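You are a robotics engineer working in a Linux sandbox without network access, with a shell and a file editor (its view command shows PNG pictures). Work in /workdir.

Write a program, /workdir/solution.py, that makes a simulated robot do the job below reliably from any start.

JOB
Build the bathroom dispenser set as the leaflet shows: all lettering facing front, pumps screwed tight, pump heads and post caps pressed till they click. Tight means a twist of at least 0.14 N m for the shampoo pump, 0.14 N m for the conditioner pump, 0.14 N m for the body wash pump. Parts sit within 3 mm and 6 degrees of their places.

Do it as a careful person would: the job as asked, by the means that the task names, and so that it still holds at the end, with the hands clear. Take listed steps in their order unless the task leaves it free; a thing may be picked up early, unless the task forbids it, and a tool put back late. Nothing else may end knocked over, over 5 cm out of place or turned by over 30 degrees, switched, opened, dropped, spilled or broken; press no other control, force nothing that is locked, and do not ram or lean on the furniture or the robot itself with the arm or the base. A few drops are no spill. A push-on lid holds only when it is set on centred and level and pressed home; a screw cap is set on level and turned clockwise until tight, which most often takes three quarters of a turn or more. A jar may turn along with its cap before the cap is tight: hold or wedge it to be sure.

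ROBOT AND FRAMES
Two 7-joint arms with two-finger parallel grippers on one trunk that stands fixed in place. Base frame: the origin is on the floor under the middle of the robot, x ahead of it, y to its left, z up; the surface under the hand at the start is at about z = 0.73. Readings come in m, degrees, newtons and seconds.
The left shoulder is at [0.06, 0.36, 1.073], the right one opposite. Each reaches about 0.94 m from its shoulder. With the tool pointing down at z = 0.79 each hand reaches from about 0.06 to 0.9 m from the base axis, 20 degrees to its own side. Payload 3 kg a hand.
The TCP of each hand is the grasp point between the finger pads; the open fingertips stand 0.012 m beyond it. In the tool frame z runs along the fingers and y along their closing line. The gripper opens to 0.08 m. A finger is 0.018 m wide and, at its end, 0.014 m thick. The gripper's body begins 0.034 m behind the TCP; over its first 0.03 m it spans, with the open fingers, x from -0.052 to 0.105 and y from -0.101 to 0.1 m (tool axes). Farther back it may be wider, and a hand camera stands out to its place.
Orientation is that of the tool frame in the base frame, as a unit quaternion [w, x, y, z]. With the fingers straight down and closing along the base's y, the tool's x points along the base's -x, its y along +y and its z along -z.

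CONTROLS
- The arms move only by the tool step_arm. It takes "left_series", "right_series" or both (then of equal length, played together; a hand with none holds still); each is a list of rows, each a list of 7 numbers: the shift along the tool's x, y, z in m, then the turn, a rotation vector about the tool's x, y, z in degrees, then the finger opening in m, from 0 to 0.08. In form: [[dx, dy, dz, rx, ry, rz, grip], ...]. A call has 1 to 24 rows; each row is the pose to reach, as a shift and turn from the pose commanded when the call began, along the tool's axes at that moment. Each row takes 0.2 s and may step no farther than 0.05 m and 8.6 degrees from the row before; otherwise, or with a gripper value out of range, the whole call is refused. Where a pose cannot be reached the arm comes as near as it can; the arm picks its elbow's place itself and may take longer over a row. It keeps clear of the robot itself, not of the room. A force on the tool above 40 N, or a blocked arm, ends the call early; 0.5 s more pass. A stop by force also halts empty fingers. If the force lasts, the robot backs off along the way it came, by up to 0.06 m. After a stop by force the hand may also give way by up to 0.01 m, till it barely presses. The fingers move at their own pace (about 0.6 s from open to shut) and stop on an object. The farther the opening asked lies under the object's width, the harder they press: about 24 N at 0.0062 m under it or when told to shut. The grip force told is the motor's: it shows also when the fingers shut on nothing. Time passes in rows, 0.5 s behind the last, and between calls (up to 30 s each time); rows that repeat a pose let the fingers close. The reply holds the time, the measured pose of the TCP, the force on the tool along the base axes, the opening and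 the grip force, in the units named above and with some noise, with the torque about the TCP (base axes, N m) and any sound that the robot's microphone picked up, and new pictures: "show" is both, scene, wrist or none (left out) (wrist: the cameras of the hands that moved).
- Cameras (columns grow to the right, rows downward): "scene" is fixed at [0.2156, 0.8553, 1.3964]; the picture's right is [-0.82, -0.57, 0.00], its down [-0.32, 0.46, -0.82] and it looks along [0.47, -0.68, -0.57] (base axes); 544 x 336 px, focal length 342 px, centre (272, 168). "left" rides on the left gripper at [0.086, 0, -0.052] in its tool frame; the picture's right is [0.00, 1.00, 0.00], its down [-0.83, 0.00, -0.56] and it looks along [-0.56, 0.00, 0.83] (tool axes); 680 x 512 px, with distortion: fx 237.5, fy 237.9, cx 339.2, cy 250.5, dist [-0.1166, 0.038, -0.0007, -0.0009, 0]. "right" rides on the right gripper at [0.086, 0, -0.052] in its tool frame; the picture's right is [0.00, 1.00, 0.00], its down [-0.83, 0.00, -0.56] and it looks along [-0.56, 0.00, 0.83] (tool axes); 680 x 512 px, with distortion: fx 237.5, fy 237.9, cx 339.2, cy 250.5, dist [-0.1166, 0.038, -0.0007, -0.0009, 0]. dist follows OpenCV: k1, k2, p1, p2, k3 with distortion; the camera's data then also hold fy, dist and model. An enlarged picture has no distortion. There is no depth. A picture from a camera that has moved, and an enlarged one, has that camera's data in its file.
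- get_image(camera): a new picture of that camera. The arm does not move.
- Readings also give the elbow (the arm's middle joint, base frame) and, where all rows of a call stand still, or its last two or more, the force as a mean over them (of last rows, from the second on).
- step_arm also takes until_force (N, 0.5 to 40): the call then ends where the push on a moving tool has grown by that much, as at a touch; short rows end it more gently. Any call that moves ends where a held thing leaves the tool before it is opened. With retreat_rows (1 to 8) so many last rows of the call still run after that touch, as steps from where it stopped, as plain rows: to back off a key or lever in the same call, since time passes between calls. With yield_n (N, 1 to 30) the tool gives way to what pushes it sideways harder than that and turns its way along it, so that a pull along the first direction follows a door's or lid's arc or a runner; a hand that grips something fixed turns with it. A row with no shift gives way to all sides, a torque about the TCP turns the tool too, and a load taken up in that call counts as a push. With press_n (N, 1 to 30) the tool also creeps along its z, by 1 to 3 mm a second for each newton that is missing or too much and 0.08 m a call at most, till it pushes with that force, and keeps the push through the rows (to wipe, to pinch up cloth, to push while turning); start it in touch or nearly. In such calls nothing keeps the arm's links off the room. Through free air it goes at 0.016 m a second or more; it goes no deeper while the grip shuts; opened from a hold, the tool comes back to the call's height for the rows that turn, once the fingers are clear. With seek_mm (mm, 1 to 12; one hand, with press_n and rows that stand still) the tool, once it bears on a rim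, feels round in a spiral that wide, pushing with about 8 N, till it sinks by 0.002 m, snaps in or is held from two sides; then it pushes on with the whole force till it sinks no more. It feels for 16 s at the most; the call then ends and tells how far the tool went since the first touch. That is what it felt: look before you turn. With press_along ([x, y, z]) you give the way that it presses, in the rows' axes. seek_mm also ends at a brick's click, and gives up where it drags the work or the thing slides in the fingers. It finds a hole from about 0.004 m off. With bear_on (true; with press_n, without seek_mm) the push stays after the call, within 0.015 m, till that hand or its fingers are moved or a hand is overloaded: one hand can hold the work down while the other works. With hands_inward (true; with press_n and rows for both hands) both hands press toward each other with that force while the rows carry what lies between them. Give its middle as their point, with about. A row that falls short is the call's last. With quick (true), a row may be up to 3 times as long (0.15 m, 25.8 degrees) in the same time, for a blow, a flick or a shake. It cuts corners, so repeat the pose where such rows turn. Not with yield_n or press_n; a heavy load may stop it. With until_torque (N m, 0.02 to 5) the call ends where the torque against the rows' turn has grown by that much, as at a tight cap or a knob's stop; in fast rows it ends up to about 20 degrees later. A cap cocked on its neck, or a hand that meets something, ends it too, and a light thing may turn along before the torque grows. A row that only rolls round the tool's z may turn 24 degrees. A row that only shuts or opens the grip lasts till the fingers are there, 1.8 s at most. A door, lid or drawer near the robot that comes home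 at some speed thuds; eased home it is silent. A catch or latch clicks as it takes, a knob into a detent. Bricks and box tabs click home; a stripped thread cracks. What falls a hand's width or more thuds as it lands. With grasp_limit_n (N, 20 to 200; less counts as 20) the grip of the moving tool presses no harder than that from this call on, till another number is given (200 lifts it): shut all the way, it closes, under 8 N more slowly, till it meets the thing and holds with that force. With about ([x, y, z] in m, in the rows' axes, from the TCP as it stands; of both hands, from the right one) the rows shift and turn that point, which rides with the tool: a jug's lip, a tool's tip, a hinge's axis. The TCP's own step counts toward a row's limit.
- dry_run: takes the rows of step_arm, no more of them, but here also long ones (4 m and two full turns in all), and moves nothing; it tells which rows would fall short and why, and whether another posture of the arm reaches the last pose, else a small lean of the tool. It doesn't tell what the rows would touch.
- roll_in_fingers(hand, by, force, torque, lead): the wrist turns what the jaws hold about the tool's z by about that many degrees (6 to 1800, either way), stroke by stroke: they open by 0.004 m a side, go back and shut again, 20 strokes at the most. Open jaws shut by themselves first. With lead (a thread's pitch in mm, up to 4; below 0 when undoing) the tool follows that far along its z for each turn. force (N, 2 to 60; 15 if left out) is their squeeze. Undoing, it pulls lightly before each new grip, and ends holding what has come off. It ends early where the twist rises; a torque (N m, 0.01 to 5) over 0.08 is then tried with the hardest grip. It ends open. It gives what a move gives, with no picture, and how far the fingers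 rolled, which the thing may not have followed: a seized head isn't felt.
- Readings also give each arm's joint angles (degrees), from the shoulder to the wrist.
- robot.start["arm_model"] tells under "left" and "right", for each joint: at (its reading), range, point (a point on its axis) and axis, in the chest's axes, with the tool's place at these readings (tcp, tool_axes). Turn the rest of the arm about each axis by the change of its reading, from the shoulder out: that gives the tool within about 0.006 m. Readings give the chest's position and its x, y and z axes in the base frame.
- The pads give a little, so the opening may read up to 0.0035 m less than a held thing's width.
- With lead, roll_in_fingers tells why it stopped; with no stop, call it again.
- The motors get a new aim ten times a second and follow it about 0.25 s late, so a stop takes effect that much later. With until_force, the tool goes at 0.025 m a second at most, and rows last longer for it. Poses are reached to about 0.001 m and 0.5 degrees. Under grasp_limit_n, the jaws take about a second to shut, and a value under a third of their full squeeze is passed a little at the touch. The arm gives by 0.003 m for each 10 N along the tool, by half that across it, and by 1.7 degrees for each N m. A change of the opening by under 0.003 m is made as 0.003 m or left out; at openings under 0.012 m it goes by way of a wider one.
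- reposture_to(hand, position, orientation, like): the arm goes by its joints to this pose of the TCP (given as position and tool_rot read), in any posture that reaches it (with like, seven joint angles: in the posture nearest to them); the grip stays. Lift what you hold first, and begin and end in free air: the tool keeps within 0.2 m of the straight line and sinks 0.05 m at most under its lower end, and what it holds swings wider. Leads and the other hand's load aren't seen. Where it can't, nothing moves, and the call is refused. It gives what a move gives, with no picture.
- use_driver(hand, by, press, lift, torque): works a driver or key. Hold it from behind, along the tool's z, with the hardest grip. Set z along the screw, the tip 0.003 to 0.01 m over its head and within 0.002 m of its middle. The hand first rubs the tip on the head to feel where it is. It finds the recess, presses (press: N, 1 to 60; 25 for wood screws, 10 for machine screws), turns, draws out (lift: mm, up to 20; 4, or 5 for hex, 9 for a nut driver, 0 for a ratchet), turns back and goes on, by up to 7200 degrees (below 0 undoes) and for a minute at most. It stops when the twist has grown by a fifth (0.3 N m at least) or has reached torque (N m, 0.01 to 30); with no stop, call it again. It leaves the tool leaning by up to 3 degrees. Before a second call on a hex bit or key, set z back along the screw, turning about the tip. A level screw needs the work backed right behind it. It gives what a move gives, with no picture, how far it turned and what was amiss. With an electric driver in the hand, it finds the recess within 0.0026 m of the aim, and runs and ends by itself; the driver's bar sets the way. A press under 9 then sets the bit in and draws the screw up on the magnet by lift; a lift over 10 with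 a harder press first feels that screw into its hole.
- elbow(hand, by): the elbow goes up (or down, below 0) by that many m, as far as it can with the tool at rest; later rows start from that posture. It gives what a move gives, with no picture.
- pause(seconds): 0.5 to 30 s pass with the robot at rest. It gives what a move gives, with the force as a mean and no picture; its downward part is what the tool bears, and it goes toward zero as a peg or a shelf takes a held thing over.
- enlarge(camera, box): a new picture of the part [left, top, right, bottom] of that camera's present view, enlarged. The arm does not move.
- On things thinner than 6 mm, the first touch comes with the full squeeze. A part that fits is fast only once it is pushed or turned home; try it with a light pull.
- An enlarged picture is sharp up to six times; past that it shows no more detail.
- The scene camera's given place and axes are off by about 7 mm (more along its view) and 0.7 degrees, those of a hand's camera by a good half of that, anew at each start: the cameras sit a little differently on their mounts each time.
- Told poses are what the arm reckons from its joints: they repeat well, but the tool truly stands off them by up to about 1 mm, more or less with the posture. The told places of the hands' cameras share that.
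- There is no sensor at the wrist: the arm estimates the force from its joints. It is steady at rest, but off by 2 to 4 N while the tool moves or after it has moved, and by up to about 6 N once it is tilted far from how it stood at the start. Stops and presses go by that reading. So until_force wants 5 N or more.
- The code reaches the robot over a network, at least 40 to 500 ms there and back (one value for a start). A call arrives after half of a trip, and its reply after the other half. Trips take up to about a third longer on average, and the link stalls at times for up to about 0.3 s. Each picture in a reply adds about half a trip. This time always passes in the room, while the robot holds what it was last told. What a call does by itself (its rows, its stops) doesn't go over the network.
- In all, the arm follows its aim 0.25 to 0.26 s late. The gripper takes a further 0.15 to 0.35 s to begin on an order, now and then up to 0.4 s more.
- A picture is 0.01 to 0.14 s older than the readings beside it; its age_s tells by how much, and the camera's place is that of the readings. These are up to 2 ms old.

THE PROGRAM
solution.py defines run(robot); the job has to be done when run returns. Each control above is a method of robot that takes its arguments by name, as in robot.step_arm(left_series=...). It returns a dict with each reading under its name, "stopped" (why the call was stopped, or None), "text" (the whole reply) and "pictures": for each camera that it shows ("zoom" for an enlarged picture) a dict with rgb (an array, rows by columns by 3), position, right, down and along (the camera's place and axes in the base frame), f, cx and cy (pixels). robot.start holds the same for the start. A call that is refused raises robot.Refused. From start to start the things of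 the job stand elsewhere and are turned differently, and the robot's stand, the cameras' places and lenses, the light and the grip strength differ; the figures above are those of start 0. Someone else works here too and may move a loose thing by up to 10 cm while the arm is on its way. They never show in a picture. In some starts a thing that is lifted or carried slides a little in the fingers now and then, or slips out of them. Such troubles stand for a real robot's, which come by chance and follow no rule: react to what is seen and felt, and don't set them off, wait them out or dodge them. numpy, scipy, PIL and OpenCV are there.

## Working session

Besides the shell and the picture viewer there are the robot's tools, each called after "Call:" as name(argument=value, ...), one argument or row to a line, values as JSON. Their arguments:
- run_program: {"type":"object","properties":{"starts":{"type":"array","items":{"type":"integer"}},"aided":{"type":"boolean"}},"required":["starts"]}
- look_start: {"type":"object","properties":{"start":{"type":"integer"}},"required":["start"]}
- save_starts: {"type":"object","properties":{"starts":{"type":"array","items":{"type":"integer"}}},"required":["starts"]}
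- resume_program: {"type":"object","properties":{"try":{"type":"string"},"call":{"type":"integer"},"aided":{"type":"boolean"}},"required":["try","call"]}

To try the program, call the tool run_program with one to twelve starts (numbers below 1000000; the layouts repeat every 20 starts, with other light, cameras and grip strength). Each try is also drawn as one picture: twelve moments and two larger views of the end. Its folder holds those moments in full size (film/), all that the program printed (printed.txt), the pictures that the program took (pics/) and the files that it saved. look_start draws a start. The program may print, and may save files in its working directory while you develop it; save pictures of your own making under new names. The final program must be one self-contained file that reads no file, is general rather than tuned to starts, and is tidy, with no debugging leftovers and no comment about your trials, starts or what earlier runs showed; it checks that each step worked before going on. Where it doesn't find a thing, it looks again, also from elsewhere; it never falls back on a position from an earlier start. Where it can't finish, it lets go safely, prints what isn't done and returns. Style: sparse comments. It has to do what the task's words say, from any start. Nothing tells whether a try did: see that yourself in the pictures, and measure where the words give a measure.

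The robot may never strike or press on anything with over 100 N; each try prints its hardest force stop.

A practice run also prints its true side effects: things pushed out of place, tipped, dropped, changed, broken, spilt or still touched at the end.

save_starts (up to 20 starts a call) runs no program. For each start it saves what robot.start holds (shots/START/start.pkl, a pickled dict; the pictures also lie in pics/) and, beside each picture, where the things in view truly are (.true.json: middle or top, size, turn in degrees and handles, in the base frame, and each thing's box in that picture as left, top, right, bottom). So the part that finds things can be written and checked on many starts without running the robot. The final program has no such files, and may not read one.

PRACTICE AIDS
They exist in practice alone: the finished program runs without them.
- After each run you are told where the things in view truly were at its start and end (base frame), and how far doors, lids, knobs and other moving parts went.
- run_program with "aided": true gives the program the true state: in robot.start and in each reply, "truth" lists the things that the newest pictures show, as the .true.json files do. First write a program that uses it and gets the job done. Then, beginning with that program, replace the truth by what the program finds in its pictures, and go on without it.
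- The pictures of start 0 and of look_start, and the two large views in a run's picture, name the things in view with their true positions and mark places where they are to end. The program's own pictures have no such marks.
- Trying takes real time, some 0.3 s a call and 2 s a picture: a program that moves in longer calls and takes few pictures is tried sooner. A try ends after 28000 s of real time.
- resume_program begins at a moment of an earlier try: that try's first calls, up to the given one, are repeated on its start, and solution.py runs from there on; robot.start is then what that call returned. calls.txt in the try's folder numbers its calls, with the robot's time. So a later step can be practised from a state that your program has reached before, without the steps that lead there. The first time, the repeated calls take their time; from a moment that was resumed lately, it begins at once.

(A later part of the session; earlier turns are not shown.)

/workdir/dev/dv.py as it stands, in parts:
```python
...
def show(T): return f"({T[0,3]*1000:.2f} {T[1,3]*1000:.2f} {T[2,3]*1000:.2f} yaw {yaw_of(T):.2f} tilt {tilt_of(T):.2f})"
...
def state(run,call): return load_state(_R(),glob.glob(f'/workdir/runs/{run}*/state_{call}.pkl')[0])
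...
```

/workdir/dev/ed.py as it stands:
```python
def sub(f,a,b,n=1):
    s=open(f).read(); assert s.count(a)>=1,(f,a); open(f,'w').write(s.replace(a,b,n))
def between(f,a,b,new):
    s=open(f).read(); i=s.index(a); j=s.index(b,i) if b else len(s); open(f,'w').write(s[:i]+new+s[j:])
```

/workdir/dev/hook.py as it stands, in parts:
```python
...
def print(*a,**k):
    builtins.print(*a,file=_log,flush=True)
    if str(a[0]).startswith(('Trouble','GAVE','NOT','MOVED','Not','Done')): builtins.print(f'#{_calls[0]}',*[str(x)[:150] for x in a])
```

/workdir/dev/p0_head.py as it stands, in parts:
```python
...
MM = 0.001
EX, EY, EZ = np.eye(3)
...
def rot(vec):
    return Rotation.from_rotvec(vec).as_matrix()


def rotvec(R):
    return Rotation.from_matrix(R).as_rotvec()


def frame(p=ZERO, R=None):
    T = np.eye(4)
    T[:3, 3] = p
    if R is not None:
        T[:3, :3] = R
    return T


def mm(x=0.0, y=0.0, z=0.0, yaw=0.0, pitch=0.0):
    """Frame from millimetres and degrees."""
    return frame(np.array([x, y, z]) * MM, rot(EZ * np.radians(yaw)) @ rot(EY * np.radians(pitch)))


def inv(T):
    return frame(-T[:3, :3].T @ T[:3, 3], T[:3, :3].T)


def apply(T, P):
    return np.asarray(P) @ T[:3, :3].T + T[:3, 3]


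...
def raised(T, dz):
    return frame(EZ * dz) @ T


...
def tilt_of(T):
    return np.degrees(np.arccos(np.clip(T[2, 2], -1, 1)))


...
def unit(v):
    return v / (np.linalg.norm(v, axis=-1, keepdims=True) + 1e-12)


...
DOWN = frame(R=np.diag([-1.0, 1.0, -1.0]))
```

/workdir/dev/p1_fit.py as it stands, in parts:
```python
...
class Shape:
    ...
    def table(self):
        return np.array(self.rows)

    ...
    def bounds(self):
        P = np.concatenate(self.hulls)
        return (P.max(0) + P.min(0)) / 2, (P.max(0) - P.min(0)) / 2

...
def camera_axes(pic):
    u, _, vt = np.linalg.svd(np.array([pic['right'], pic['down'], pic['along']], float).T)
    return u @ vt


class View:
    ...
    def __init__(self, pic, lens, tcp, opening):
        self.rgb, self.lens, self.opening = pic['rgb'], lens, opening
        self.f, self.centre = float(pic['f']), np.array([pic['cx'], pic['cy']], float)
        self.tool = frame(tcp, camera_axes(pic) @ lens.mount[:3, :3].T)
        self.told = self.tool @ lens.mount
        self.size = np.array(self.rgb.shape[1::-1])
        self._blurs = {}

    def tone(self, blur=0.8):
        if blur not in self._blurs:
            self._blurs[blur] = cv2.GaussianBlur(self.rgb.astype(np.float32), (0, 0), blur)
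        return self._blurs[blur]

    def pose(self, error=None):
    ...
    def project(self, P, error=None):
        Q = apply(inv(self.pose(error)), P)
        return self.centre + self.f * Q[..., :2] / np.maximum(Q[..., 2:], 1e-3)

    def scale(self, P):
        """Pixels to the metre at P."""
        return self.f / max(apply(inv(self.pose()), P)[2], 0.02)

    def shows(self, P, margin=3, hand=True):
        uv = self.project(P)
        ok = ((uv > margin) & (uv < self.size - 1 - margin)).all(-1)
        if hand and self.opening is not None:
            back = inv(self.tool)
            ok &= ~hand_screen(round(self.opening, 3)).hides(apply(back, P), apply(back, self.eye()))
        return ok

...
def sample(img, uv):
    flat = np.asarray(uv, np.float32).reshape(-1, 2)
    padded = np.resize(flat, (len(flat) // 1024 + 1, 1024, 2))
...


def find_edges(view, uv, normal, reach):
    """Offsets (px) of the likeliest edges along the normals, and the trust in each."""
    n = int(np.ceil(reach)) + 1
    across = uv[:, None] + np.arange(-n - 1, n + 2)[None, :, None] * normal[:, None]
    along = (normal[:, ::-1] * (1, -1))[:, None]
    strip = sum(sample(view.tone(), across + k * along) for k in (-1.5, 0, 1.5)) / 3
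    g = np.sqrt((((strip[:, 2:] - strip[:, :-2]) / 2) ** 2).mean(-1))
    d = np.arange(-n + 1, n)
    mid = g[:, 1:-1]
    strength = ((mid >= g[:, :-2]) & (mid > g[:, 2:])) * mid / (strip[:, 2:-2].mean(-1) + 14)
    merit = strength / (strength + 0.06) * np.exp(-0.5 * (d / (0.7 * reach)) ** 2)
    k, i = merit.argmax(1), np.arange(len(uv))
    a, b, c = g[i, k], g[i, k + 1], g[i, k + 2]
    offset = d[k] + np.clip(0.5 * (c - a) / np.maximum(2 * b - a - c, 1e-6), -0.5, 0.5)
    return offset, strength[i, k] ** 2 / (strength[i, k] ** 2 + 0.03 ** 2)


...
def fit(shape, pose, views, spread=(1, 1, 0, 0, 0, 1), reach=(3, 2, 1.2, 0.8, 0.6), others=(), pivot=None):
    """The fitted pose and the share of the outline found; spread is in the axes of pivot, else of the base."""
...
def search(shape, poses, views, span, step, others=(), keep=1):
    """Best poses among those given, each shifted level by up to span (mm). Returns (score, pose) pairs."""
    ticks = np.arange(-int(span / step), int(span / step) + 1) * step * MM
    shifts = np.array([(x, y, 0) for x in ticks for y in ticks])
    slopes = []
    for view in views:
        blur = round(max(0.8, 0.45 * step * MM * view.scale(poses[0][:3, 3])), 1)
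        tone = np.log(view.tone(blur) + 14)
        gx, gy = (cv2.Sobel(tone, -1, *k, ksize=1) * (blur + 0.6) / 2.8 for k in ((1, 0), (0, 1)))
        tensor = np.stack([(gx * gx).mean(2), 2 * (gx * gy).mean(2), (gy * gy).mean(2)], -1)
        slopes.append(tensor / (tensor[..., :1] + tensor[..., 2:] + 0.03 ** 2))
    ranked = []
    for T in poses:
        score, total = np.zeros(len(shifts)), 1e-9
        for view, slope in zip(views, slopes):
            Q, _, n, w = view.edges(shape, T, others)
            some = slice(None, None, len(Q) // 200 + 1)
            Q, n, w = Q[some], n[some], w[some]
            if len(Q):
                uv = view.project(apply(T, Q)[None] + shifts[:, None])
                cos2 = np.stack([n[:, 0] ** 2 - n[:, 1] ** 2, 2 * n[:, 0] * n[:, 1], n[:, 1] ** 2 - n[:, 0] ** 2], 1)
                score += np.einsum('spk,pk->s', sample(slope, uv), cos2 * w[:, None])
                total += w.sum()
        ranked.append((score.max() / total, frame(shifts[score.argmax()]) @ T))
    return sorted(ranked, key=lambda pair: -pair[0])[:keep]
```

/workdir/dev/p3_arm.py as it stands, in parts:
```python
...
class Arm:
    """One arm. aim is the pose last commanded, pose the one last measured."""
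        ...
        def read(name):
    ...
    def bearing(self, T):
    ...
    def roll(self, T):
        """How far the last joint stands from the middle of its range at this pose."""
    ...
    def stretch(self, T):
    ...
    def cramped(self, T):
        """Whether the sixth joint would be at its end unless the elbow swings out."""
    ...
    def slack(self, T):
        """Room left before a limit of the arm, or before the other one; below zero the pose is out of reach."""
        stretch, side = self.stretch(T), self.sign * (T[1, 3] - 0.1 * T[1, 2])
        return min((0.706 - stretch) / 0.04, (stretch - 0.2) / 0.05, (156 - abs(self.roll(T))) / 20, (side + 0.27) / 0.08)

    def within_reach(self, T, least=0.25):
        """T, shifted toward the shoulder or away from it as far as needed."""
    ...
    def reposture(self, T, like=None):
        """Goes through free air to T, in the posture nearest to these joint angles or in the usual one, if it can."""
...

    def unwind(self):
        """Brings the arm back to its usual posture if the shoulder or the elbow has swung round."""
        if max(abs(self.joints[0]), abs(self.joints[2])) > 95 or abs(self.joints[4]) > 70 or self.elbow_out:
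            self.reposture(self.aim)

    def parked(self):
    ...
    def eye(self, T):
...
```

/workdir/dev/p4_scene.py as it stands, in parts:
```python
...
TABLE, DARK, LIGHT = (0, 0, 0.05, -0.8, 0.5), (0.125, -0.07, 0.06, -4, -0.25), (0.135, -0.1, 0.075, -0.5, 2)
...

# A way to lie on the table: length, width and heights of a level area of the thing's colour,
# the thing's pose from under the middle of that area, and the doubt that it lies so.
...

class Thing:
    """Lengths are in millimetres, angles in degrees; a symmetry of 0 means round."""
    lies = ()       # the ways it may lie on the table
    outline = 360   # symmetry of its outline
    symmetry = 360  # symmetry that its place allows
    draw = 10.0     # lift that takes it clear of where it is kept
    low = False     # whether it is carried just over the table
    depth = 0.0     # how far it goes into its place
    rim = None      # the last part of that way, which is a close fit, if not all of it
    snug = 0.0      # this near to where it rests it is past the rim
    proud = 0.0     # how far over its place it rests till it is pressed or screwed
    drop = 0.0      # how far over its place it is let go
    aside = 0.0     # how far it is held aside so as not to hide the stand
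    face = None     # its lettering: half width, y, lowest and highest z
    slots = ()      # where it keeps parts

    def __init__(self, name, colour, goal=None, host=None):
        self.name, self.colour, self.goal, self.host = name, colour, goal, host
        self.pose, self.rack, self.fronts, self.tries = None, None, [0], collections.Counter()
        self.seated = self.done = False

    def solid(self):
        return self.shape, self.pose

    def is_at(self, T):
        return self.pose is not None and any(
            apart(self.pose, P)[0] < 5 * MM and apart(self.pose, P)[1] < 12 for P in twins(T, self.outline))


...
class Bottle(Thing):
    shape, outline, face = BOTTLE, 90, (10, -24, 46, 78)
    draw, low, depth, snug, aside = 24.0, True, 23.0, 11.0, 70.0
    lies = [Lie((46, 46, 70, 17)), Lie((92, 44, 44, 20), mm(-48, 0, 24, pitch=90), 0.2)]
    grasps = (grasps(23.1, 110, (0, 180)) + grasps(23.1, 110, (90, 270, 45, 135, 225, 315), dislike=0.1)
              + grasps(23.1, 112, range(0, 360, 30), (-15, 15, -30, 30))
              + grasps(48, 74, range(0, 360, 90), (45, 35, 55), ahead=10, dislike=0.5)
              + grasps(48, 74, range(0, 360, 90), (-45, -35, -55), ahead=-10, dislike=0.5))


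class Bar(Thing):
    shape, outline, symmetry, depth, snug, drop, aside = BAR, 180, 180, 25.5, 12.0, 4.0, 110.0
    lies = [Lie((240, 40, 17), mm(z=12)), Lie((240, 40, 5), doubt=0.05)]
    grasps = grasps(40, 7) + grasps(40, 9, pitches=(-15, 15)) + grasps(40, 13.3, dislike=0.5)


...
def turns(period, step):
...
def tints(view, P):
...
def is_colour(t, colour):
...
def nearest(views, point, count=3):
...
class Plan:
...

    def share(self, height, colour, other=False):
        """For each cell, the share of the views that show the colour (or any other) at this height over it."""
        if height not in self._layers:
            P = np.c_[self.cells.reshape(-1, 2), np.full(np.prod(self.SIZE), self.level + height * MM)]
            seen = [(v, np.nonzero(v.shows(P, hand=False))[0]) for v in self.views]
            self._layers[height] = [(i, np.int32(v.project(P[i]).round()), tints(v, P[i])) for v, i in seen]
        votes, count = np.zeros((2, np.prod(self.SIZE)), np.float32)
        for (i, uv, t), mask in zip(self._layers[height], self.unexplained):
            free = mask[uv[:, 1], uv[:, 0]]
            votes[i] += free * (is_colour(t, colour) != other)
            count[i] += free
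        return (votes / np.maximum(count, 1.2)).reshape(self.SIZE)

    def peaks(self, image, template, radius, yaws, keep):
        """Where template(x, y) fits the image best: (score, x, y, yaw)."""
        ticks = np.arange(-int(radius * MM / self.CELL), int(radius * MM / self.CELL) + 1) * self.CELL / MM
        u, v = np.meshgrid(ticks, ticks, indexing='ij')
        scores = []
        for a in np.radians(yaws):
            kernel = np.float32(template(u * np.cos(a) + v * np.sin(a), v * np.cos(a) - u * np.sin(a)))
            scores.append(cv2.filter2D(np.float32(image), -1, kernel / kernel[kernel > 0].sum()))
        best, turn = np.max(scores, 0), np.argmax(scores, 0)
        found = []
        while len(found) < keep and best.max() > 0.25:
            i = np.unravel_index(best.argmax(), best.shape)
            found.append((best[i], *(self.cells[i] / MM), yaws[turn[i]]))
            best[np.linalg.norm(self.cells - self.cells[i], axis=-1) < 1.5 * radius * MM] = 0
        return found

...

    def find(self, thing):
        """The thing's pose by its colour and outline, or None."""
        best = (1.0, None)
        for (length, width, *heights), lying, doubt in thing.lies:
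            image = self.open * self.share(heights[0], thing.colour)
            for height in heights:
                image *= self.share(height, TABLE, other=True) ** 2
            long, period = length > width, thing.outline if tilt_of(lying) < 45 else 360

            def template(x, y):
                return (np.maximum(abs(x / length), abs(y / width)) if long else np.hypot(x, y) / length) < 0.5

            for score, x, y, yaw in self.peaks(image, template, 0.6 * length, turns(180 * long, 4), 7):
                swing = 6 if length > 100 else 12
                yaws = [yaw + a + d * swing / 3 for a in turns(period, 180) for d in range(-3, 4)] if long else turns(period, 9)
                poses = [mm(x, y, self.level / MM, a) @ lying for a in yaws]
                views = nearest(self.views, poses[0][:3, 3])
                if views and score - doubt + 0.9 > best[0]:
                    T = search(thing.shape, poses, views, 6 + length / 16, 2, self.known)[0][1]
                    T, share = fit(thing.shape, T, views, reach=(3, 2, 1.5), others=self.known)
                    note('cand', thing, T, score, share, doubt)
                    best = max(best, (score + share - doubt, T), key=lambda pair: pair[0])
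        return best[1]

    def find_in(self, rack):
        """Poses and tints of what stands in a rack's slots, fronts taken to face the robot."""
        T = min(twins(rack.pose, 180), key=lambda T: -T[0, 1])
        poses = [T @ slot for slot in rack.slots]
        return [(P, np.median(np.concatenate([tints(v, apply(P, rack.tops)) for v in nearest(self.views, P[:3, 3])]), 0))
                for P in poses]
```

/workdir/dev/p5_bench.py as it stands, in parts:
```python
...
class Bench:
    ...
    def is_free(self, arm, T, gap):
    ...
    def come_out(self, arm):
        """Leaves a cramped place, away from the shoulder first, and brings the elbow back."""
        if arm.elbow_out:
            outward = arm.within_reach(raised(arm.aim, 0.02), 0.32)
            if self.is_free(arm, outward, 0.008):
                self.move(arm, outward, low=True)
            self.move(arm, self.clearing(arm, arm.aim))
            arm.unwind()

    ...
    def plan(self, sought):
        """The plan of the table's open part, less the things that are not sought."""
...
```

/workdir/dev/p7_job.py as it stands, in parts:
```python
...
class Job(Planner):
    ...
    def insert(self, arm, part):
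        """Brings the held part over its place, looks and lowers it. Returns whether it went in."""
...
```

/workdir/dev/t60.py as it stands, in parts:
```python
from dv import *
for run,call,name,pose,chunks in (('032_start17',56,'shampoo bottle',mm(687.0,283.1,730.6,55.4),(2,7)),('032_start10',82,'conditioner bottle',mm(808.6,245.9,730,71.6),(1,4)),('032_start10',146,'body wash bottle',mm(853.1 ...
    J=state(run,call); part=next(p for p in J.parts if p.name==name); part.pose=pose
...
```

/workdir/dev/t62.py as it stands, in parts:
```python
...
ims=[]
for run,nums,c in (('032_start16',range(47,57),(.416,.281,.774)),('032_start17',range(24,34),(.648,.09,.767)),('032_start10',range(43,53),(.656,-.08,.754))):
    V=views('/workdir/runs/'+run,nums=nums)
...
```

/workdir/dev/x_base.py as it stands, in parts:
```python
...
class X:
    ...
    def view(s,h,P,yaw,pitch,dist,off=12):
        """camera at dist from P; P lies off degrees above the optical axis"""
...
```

View /workdir/pics/a.png

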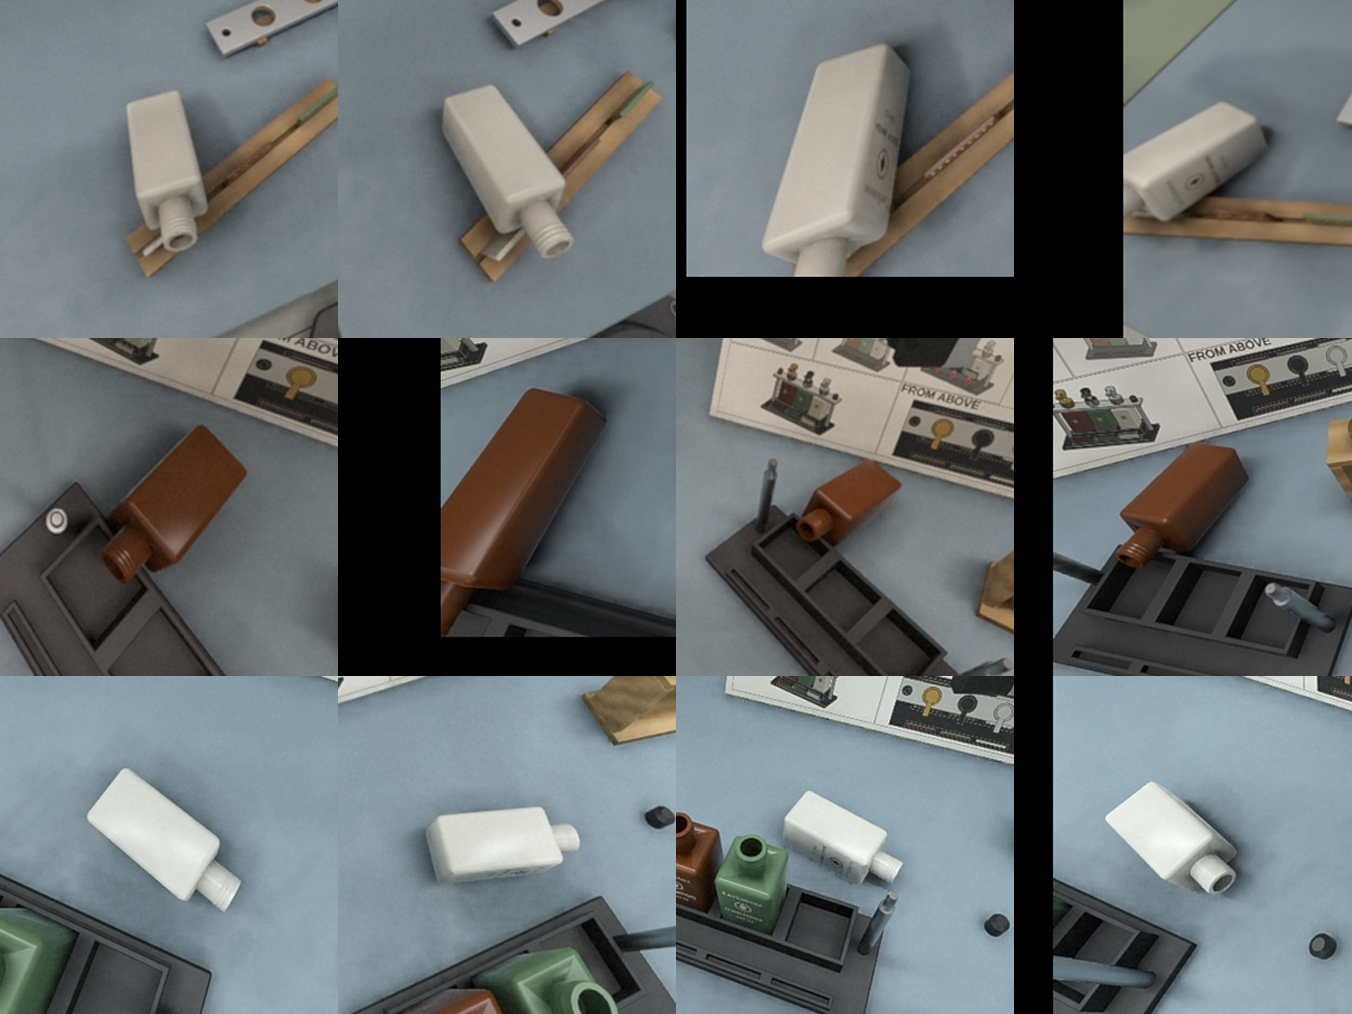

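```bash
cd /workdir/dev; cat > ik.py <<'E'
from dv import *
from scipy.optimize import least_squares
class Fake:
    def __init__(s,st): s.start=pickle.load(open(f'/workdir/shots/{st}/start.pkl','rb'))
R0=Fake(2)
def fk(side,q):
    m=R0.start['arm_model'][side]; T=np.eye(4)
    for a,p,ax,qi in zip(m['at'],m['point'],m['axis'],q):
        R=rot(unit(np.array(ax))*np.radians(qi-a)); p=np.array(p); T=T@frame(p-R@p,R)
    return frame(R0.start['chest position'])@T@frame(m['tcp'],camera_axes(dict(zip(('right','down','along'),m['tool_axes']))))
def ik(arm,T,j3=0):
    def f(x):
        D=inv(T)@fk(arm.side,np.insert(x,2,j3)); return np.r_[D[:3,3]*5,rotvec(D[:3,:3])]
    x0=[-arm.sign*arm.bearing(T),20,110,0,55,arm.sign*arm.roll(T)-45]
    r=least_squares(f,x0,x_scale=30); return np.insert(r.x,2,j3),np.abs(r.fun).max()
if __name__=='__main__':
    arm=Arm(R0,'left')
    for xy in((450,250),(560,100),(680,0),(720,250)):
        print(xy)
        for d in range(0,360,45):
            T=mm(*xy,780,d)@mm(pitch=45)@DOWN
            out=[]
            for T in (T,T@mm(yaw=180)):
                q,e=ik(arm,T); out.append(f'{np.round(q).astype(int)} e{e:.2f} j7 model {arm.roll(T)-45:.0f} slack {arm.slack(T):.1f}')
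            print(f'  tool z {np.round(T[:3,2],1)}',out[0],'C' if arm.cramped(T) else '',f'{arm.stretch(T):.2f}')
E
python3 ik.py
```

```text
(450, 250)
  tool z [-0.7  0.  -0.7] [ 12  33   0 121   9  71   6] e0.00 j7 model 12 slack 5.0  0.49
  tool z [-0.5 -0.5 -0.7] [  4  28   0 132  38  60  18] e0.00 j7 model 46 slack 3.2  0.43
  tool z [-0.  -0.7 -0.7] [  4  21   0 145  80  46  19] e0.00 j7 model 85 slack 1.3  0.33
  tool z [ 0.5 -0.5 -0.7] [  11   17    0  152  138   37 -350] e0.00 j7 model -223 slack -1.1 C 0.28
  tool z [ 0.7 -0.  -0.7] [  27   42    0  160   21  -65 -169] e0.00 j7 model -156 slack 1.6 C 0.28
  tool z [ 0.5  0.5 -0.7] [ 26  19   0 148 -96  42 -17] e0.00 j7 model -99 slack 2.1  0.31
  tool z [ 0.   0.7 -0.7] [ 29  26   0 136 -49  56 -20] e0.00 j7 model -57 slack 4.1  0.40
  tool z [-0.5  0.5 -0.7] [ 22  32   0 123 -17  69 -10] e0.00 j7 model -22 slack 5.6  0.48
(560, 100)
  tool z [-0.7  0.  -0.7] [22 53  0 82 15 88 15] e0.00 j7 model 22 slack 1.7  0.64
  tool z [-0.5 -0.5 -0.7] [ 17  42   0 104  43  66  32] e0.00 j7 model 60 slack 2.6  0.55
  tool z [-0.  -0.7 -0.7] [ 20  33   0 122  84  42  36] e0.00 j7 model 103 slack 0.4  0.45
  tool z [ 0.5 -0.5 -0.7] [  17   43    0  135  -28  -44 -179] e0.00 j7 model -203 slack -0.1 C 0.41
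  tool z [ 0.7 -0.  -0.7] [  28   31    0  125 -130   26  -26] e0.00 j7 model -144 slack 2.8 C 0.41
  tool z [ 0.5  0.5 -0.7] [ 36  35   0 119 -73  47 -36] e0.00 j7 model -93 slack 4.0  0.47
  tool z [ 0.   0.7 -0.7] [ 38  45   0  99 -36  72 -30] e0.00 j7 model -51 slack 3.2  0.58
  tool z [-0.5  0.5 -0.7] [ 31  54   0  79 -10  91 -10] e0.00 j7 model -14 slack 1.5  0.65
(680, 0)
  tool z [-0.7  0.  -0.7] [ 24  82   0  27  19 104  25] e0.14 j7 model 25 slack -2.0  0.78
  tool z [-0.5 -0.5 -0.7] [20 69  0 55 40 82 50] e0.00 j7 model 65 slack 0.3  0.69
  tool z [-0.  -0.7 -0.7] [24 51  0 91 72 43 57] e0.00 j7 model 109 slack 0.1  0.59
  tool z [ 0.5 -0.5 -0.7] [  21   55    0  101  -43  -25 -157] e0.00 j7 model -198 slack 0.1  0.55
  tool z [ 0.7 -0.  -0.7] [  45   63    0   79   96  -30 -242] e0.00 j7 model -143 slack 2.9  0.55
  tool z [ 0.5  0.5 -0.7] [ 38  54   0  83 -59  55 -55] e0.00 j7 model -94 slack 2.1  0.62
  tool z [ 0.   0.7 -0.7] [ 40  84   0  26 -34  99 -47] e0.02 j7 model -51 slack -0.6  0.73
  tool z [-0.5  0.5 -0.7] [ 33  81   0  27 -10 105 -13] e0.20 j7 model -12 slack -2.4  0.80
(720, 250)
  tool z [-0.7  0.  -0.7] [  7  81   0  27   6 111   8] e0.09 j7 model 8 slack -1.2  0.76
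  tool z [-0.5 -0.5 -0.7] [ 0 68  0 55 30 92 37] e0.00 j7 model 46 slack 0.3  0.70
  tool z [-0.  -0.7 -0.7] [ 0 49  0 93 59 56 48] e0.00 j7 model 87 slack 1.2  0.59
  tool z [ 0.5 -0.5 -0.7] [   9   42    0  106  104   26 -313] e0.00 j7 model -224 slack -1.1  0.51
  tool z [ 0.7 -0.  -0.7] [  15   49    0  117   20  -31 -187] e0.00 j7 model -168 slack 1.6 C 0.51
  tool z [ 0.5  0.5 -0.7] [ 14  44   0 104 -83  38 -49] e0.00 j7 model -114 slack 4.2  0.54
  tool z [ 0.   0.7 -0.7] [ 20  55   0  80 -45  70 -45] e0.00 j7 model -69 slack 1.8  0.64
  tool z [-0.5  0.5 -0.7] [ 16  83   0  26 -21 109 -29] e0.02 j7 model -30 slack -0.6  0.73
```

```bash
cd /workdir/dev; ./snap.sh; cat ed.py; python3 - <<'E'
from ed import *
f='p3_arm.py'
sub(f,'''        stretch, side = self.stretch(T), self.sign * (T[1, 3] - 0.1 * T[1, 2])
        return min((0.706 - stretch) / 0.04, (stretch - 0.2) / 0.05, (156 - abs(self.roll(T))) / 20, (side + 0.27) / 0.08)
''','''        stretch, side, roll = self.stretch(T), self.sign * (T[1, 3] - 0.1 * T[1, 2]), abs(self.roll(T))
        slack, lean = min((0.706 - stretch) / 0.04, (stretch - 0.2) / 0.05, (side + 0.27) / 0.08), 180 - tilt_of(T)
        if lean > 37:
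            outward, across, _ = T[:3, 2] @ rot(EZ * np.radians(self.bearing(T)))
            slack, roll = min(slack, (60 - lean) / 6, (0.1 - outward) / 0.2), roll + 80 * abs(across)
        return min(slack, (156 - roll) / 20)
''')
sub(f,'''    def unwind(self):
        """Brings the arm back to its usual posture if the shoulder or the elbow has swung round."""
        if max(abs(self.joints[0]), abs(self.joints[2])) > 95 or abs(self.joints[4]) > 70 or self.elbow_out:
            self.reposture(self.aim)
''','''    def swung(self, most):
        """Whether the elbow has swung aside by more than this angle."""
        return self.elbow_out or abs(self.joints[2]) > most or abs(self.joints[0]) > 95

    def unwind(self):
        if self.swung(25):
            self.reposture(self.aim)
''')
f='p5_bench.py'
sub(f,'''        """Leaves a cramped place, away from the shoulder first, and brings the elbow back."""
        if arm.elbow_out:
            outward = arm.within_reach(raised(arm.aim, 0.02), 0.32)
            if self.is_free(arm, outward, 0.008):
''','''        """Brings an elbow that has swung aside back; leaves a cramped place away from the shoulder first."""
        if arm.swung(90 if arm.load else 50) and not (arm.load and arm.load.low and not arm.elbow_out):
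            outward = arm.within_reach(raised(arm.aim, 0.02), 0.32)
            if arm.elbow_out and self.is_free(arm, outward, 0.008):
''')
f='p1_fit.py'
sub(f,'''        self._blurs = {}

    def tone(self, blur=0.8):
        if blur not in self._blurs:
            self._blurs[blur] = cv2.GaussianBlur(self.rgb.astype(np.float32), (0, 0), blur)
        return self._blurs[blur]
''','''        self.tone = self.blurred(0.8)

    def blurred(self, sigma):
        return cv2.GaussianBlur(self.rgb.astype(np.float32), (0, 0), sigma)
''')
sub(f,'sample(view.tone(), across','sample(view.tone, across')
sub(f,'''        blur = round(max(0.8, 0.45 * step * MM * view.scale(poses[0][:3, 3])), 1)
        tone = np.log(view.tone(blur) + 14)''','''        blur = max(0.8, 0.45 * step * MM * view.scale(poses[0][:3, 3]))
        tone = np.log(view.blurred(blur) + 14)''')
f='p4_scene.py'
s=open(f).read().replace('.tone()','.tone'); open(f,'w').write(s)
sub(f,'''            seen = [(v, np.nonzero(v.shows(P, hand=False))[0]) for v in self.views]
            self._layers[height] = [(i, np.int32(v.project(P[i]).round()), tints(v, P[i])) for v, i in seen]''','''            seen = [(v, np.int32(np.nonzero(v.shows(P, hand=False))[0])) for v in self.views]
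            self._layers[height] = [(i, np.int16(v.project(P[i]).round()), np.float32(tints(v, P[i]))) for v, i in seen]''')
E
grep -n "tone(" p*_*.py; cat t42.py; cat t46.py
```

```text
def sub(f,a,b,n=1):
    s=open(f).read(); assert s.count(a)>=1,(f,a); open(f,'w').write(s.replace(a,b,n))
def between(f,a,b,new):
    s=open(f).read(); i=s.index(a); j=s.index(b,i) if b else len(s); open(f,'w').write(s[:i]+new+s[j:])
from dv import *
import dv
np.set_printoptions(precision=2,suppress=True,linewidth=200)
C=[]
def note(w,th,T,*a): C.append((T,*a))
dv.note=note
for lab,s,vs in surveys():
    if sys.argv[1:] and not lab.startswith(tuple(sys.argv[1:])): continue
    t0=time.time()
    plan=Plan(vs,.7302); W=tworld(s)
    tb,size=plan.find_table(); plan.open=plan.inside(tb,*(size-6))
    lf=plan.find_leaflet()
    plan.open&=~plan.inside(lf@mm(0,150),432,308); plan.explain(LEAFLET,lf@LEAFLET_LEAN)
    things=[PumpRack('prack',WOOD),Stand('stand',DARK),*[Bottle(f'bottle{i}',c) for i,c in enumerate((BROWN,GREEN,LIGHT))],
      PlateRack('nrack',WOOD),Bar('bar',LIGHT),*[Head(f'head{i}',c) for i,c in enumerate((GOLD,DARK,SILVER))],*[Cap(f'cap{i}',DARK) for i in(0,1)]]
    out=[]
    for th in things:
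        C.clear(); th.pose=plan.find(th)
        if th.pose is None: out.append(th.name+' NONE'+str([(round(a,2),round(b,2)) for _,a,b in C])); continue
        if th.name.endswith('rack'):
            for P,t in plan.find_in(th): plan.explain(PUMP if th.name[0]=='p' else PLATE,P)
        plan.explain(*th.solid())
        Ts=[W[k][1] for k in W if k==th.name or k[:3]==th.name[:3] in('cap',)]
        T=min(Ts,key=lambda T:apart(T,th.pose)[0]); d=apart(T,th.pose)[0]*1000; a=wrap(yaw_of(th.pose)-yaw_of(T),th.outline or 1e-6)
        good=[(a_+b_,a_,b_) for P,a_,b_ in C if min(apart(P,Q)[0] for Q in Ts)<.006]; bad=[a_+b_ for P,a_,b_ in C if min(apart(P,Q)[0] for Q in Ts)>=.02]
        g=max(good,default=(0,0,0))
        out.append(f'{th.name[:1]+th.name[-1:]} {g[1]*100:.0f}+{g[2]*100:.0f}'+(f'/{max(bad)*100:.0f}' if bad else '')+(f' BAD {d:.1f} {a:.1f}' if d>3 or abs(a)>4 else ''))
    print(lab,', '.join(out),round(time.time()-t0,1),flush=True)
from dv import *
import dv,re
def note(w,th,T,*a): print('      ',*[round(float(x),2) if not isinstance(x,str) else x for x in a],end=' ')
dv.note=note
pat=r'\(([-\d.]+) ([-\d.]+) ([-\d.]+) y([-\d.]+) t([-\d.]+)\)'
J=state('026',200)
for d in sys.argv[1:]:
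    d=glob.glob(f'/workdir/runs/{d}*')[0]
    for l in open(d+'/log.txt'):
        if ' hold ' in l:
            num=int(re.search(r' v(\d+) ',l).group(1)); name=l.split('sight ')[1].split(' (')[0]; part=[t for t in J.things if t.name==name][0]
            F,D=[list(map(float,g)) for g in re.findall(pat,l)]
            v=views(d,nums=[num])[0]
            Fm=mm(*F[:4]); T=Fm@inv(mm(*D[:4]))
            t0=time.time(); G,s=fit_in_hand(part,T,v,[]); e=np.array(list(map(float,l.split('err')[1].split()[:3])))
            print(name,'old',D,e,'new',round(s,2),np.round(e+(apply(G,part.shape.bounds[0])-apply(Fm,part.shape.bounds[0]))*1000,1),round(tilt_of(G),1),round(time.time()-t0,1))
```

```bash
cd /workdir/dev; python3 - <<'E'
from ed import *
f='p4_scene.py'
between(f,'# A way to lie on the table','class Thing:','''# A way to lie: length, width and heights of a level area of the thing's colour,
# the poses that it may have from under the middle of that area, and the doubt that it lies so.
Lie = collections.namedtuple('Lie', 'patch poses doubt', defaults=([np.eye(4)], 0.0))


def tumbled(pitches, gaps, rolls=(0,)):
    """Poses of a bottle that leans by these angles, its lowest edge by these gaps over the table."""
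    return [mm(z=gap + 5.5 + 18.5 * np.sin(np.radians(pitch)) + 42.5 * abs(np.cos(np.radians(pitch))), pitch=pitch)
            @ mm(z=-48, yaw=roll) for pitch in pitches for gap in gaps for roll in rolls]


''')
between(f,'    lies = [Lie((46, 46, 70, 17))','class Bar(','''    lies = [Lie((46, 46, 70, 17)), Lie((92, 44, 44), tumbled((66, 78, 90, 102), (0, 11)), 0.2),
            Lie((92, 44, 70), tumbled((54, 66, 78, 90, 102), (0, 20, 35)), 0.25),
            Lie((46, 46, 70), tumbled((0, 14, 28, 42), (0, 14, 30), (0, 45)), 0.3)]
    grasps = (grasps(23.1, 110, (0, 180)) + grasps(23.1, 110, (90, 270, 45, 135, 225, 315), dislike=0.1)
              + grasps(23.1, 112, range(0, 360, 30), (-15, 15, -30, 30))
              + flank_grasps(48, (74,), (45, 35, 55), 10, 0.3) + flank_grasps(48, (50, 74, 22), (90, 70, 110), 10, 0.0)
              + flank_grasps(23.1, (110,), (90, 65, 115), 2, 0.3) + flank_grasps(48, (50, 80, 16), (90, 70, 110), 20, 0.5))


''')
sub(f,'''# A way to lie:''','''def flank_grasps(width, heights, pitches, out, dislike):
    """Grasps from any of four sides, this far out from the part's axis, with the camera to either end."""
    return [grasp for z in heights for way in (1, -1)
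            for grasp in grasps(width, z, range(0, 360, 90), way * np.array(pitches), 0, way * out, dislike)]


# A way to lie:''')
sub(f,"lies = [Lie((240, 40, 17), mm(z=12)),","lies = [Lie((240, 40, 17), [mm(z=12)]),")
between(f,'    def share(self, height','    def peaks(','''    def share(self, height, colour, other=False, anywhere=False):
        """For each cell, the share of the views that show the colour (or any other) at this height over it."""
        if height not in self._layers:
            P = np.c_[self.cells.reshape(-1, 2), np.full(np.prod(self.SIZE), self.level + height * MM)]
            seen = [(v, np.int32(np.nonzero(v.shows(P, hand=False))[0])) for v in self.views]
            self._layers[height] = [(i, np.int16(v.project(P[i]).round()), np.float32(tints(v, P[i]))) for v, i in seen]
        votes, count = np.zeros((2, np.prod(self.SIZE)), np.float32)
        for (i, uv, t), mask in zip(self._layers[height], self.unexplained):
            free = mask[uv[:, 1], uv[:, 0]] | anywhere
            votes[i] += free * (is_colour(t, colour) != other)
            count[i] += free
        return (votes / np.maximum(count, 1.2)).reshape(self.SIZE)

''')
between(f,'    def find(self, thing):','    def find_in(','''    def settle(self, shape, poses, span, fallen):
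        """The best fit near the poses, level unless the thing has fallen, and the share of its outline that shows."""
        views = nearest(self.views, apply(poses[0], shape.bounds[0]), 3 + fallen)
        if not views:
            return None, -1.0
        if not fallen:
            T = search(shape, poses, views, span, 2, self.known)[0][1]
            return fit(shape, T, views, reach=(3, 2, 1.5), others=self.known)
        return max((fit(shape, T, views, (1, 1, 0.01, 0.3, 0.3, 1), (7, 5, 4, 3, 3, 2, 1.5), self.known)
                    for _, T in search(shape, poses, views[:3], 2 * span, 4, self.known, 6)), key=lambda pair: pair[1])

    def find(self, thing):
        """The thing's pose by its colour and outline, or None."""
        best = (1.0, None)
        for (length, width, *heights), postures, doubt in thing.lies:
            long, fallen = length > width, len(postures) > 1
            image = self.open * self.share(heights[0], thing.colour, anywhere=fallen)
            for height in heights:
                image *= self.share(height, TABLE, True, fallen) ** 2

            def template(x, y):
                return (np.maximum(abs(x / length), abs(y / width)) if long else np.hypot(x, y) / length) < 0.5

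            for score, x, y, yaw in self.peaks(image, template, 0.6 * length, turns(180 * long, 4), 2 if fallen else 7):
                period, swing = 360 if fallen else thing.outline, 2 if length > 100 else 5
                yaws = [yaw + a + d * swing for a in turns(period, 180) for d in range(-3, 4)] if long else turns(period, period / 10 if fallen else 9)
                if score - doubt + 0.9 > best[0]:
                    poses = [mm(x, y, self.level / MM, a) @ P for a in yaws for P in postures]
                    T, share = self.settle(thing.shape, poses, 6 + length / 16, fallen)
                    note('cand', thing, T, score, share, doubt)
                    best = max(best, (score + share - doubt, T), key=lambda pair: pair[0])
        return best[1]

''')
sub(f,"turns(period, period / 10 if fallen else 9)","turns(period, 20 if fallen else 9)")
E
cat > t63.py <<'E'
from dv import *
import dv
def note(w,th,T,*a):
    if T is not None: print('    ',show(T),np.round(apply(T,(0,0,.061))*1000),*[round(float(x),2) for x in a])
dv.note=note
for run,st,name,ends,truth_ in (('032_start16',163,'body wash bottle',(56,68,80),(416,281,774)),('032_start17',56,'shampoo bottle',(33,43,53),(648,90,767)),('032_start10',146,'body wash bottle',(52,62,72),(656,-80,754))):
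    J=state(run,st); part=next(p for p in J.parts if p.name==name); part.pose=None
    for e in ends:
        V=views('/workdir/runs/'+run,nums=range(e-9,e+1))
        for v in V: v.lens.table=v.d['table']
        J.views=V; t0=time.time(); print(run,e,truth_)
        T=J.plan([part]).find(part); print('  ->',T is not None and show(T),round(time.time()-t0,1))
E
python3 t63.py
```

```text
032_start16 56 (416, 281, 774)
     (422.08 286.31 730.36 yaw 62.21 tilt 0.00) [422. 286. 791.] 0.96 0.21 0.0
     (457.88 271.37 730.36 yaw 82.29 tilt 0.00) [458. 271. 791.] 0.39 0.08 0.0
     (472.03 276.76 751.41 yaw 174.38 tilt 67.52) [416. 281. 775.] 1.0 0.86 0.2
  -> (472.03 276.76 751.41 yaw 174.38 tilt 67.52) 6.7
032_start16 68 (416, 281, 774)
     (421.86 272.98 730.36 yaw 26.39 tilt 0.00) [422. 273. 791.] 0.97 0.17 0.0
     (458.06 274.04 730.36 yaw 81.10 tilt 0.00) [458. 274. 791.] 0.47 0.12 0.0
     (472.08 276.81 750.92 yaw 174.53 tilt 67.45) [416. 281. 774.] 1.0 0.85 0.2
  -> (472.08 276.81 750.92 yaw 174.53 tilt 67.45) 6.1
032_start16 80 (416, 281, 774)
     (416.04 280.46 730.36 yaw -2.93 tilt 0.00) [416. 280. 791.] 0.96 0.22 0.0
     (459.52 274.35 730.36 yaw 75.13 tilt 0.00) [460. 274. 791.] 0.43 0.14 0.0
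     (472.24 276.91 750.57 yaw 175.62 tilt 67.56) [416. 281. 774.] 1.0 0.86 0.2
  -> (472.24 276.91 750.57 yaw 175.62 tilt 67.56) 6.1
032_start17 33 (648, 90, 767)
     (664.89 76.62 730.94 yaw 43.32 tilt 0.00) [665.  77. 792.] 0.68 0.24 0.0
     (646.08 92.58 730.94 yaw 52.28 tilt 0.00) [646.  93. 792.] 0.63 0.28 0.0
     (698.90 59.49 752.75 yaw 145.83 tilt 75.96) [648.  90. 768.] 0.72 0.82 0.2
  -> (698.90 59.49 752.75 yaw 145.83 tilt 75.96) 6.1
032_start17 43 (648, 90, 767)
     (642.87 94.96 730.94 yaw 44.15 tilt 0.00) [643.  95. 792.] 0.5 0.17 0.0
     (673.27 67.50 730.94 yaw 33.49 tilt 0.00) [673.  68. 792.] 0.44 0.19 0.0
     (699.04 59.94 751.90 yaw 143.66 tilt 75.56) [648.  90. 767.] 0.74 0.84 0.2
  -> (699.04 59.94 751.90 yaw 143.66 tilt 75.56) 6.2
032_start17 53 (648, 90, 767)
     (626.10 100.09 730.94 yaw 83.57 tilt 0.00) [626. 100. 792.] 0.48 0.24 0.0
     (678.53 76.13 730.94 yaw 42.27 tilt 0.00) [679.  76. 792.] 0.47 0.15 0.0
     (699.15 59.87 752.21 yaw 146.10 tilt 75.72) [648.  90. 767.] 0.65 0.84 0.2
  -> (699.15 59.87 752.21 yaw 146.10 tilt 75.72) 6.4
032_start10 52 (656, -80, 754)
     (656.12 -56.68 730.62 yaw 78.27 tilt 0.00) [656. -57. 792.] 0.58 0.17 0.0
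     (651.86 -111.02 730.62 yaw 8.60 tilt 0.00) [ 652. -111.  792.] 0.27 0.14 0.0
     (606.80 -581.12 730.62 yaw 43.64 tilt 0.00) [ 607. -581.  792.] 0.26 0.02 0.0
     (671.67 -20.46 754.55 yaw 65.41 tilt 91.01) [656. -79. 753.] 0.98 0.76 0.2
  -> (671.67 -20.46 754.55 yaw 65.41 tilt 91.01) 6.5
032_start10 62 (656, -80, 754)
     (656.82 -60.18 730.62 yaw 82.50 tilt 0.00) [657. -60. 792.] 0.67 0.13 0.0
     (498.05 -585.29 730.62 yaw 44.48 tilt 0.00) [ 498. -585.  792.] 0.32 0.04 0.0
     (557.44 -585.95 730.62 yaw 53.65 tilt 0.00) [ 557. -586.  792.] 0.3 0.04 0.0
     (671.89 -20.42 754.15 yaw 55.38 tilt 90.61) [656. -79. 753.] 1.0 0.76 0.2
  -> (671.89 -20.42 754.15 yaw 55.38 tilt 90.61) 6.4
032_start10 72 (656, -80, 754)
     (653.61 -61.74 730.62 yaw 75.44 tilt 0.00) [654. -62. 792.] 0.73 0.13 0.0
     (642.40 -112.78 730.62 yaw 70.56 tilt 0.00) [ 642. -113.  792.] 0.37 0.08 0.0
     (470.68 -582.82 730.62 yaw 88.60 tilt 0.00) [ 471. -583.  792.] 0.35 0.08 0.0
     (508.58 -581.87 730.62 yaw -0.19 tilt 0.00) [ 509. -582.  792.] 0.33 0.07 0.0
     (545.42 -580.76 730.62 yaw 81.01 tilt 0.00) [ 545. -581.  792.] 0.3 0.03 0.0
     (598.53 -580.55 730.62 yaw 72.03 tilt 0.00) [ 599. -581.  792.] 0.25 0.03 0.0
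     (672.27 -20.24 754.12 yaw 11.37 tilt 90.65) [656. -79. 753.] 1.0 0.76 0.2
  -> (672.27 -20.24 754.12 yaw 11.37 tilt 90.65) 7.4
```

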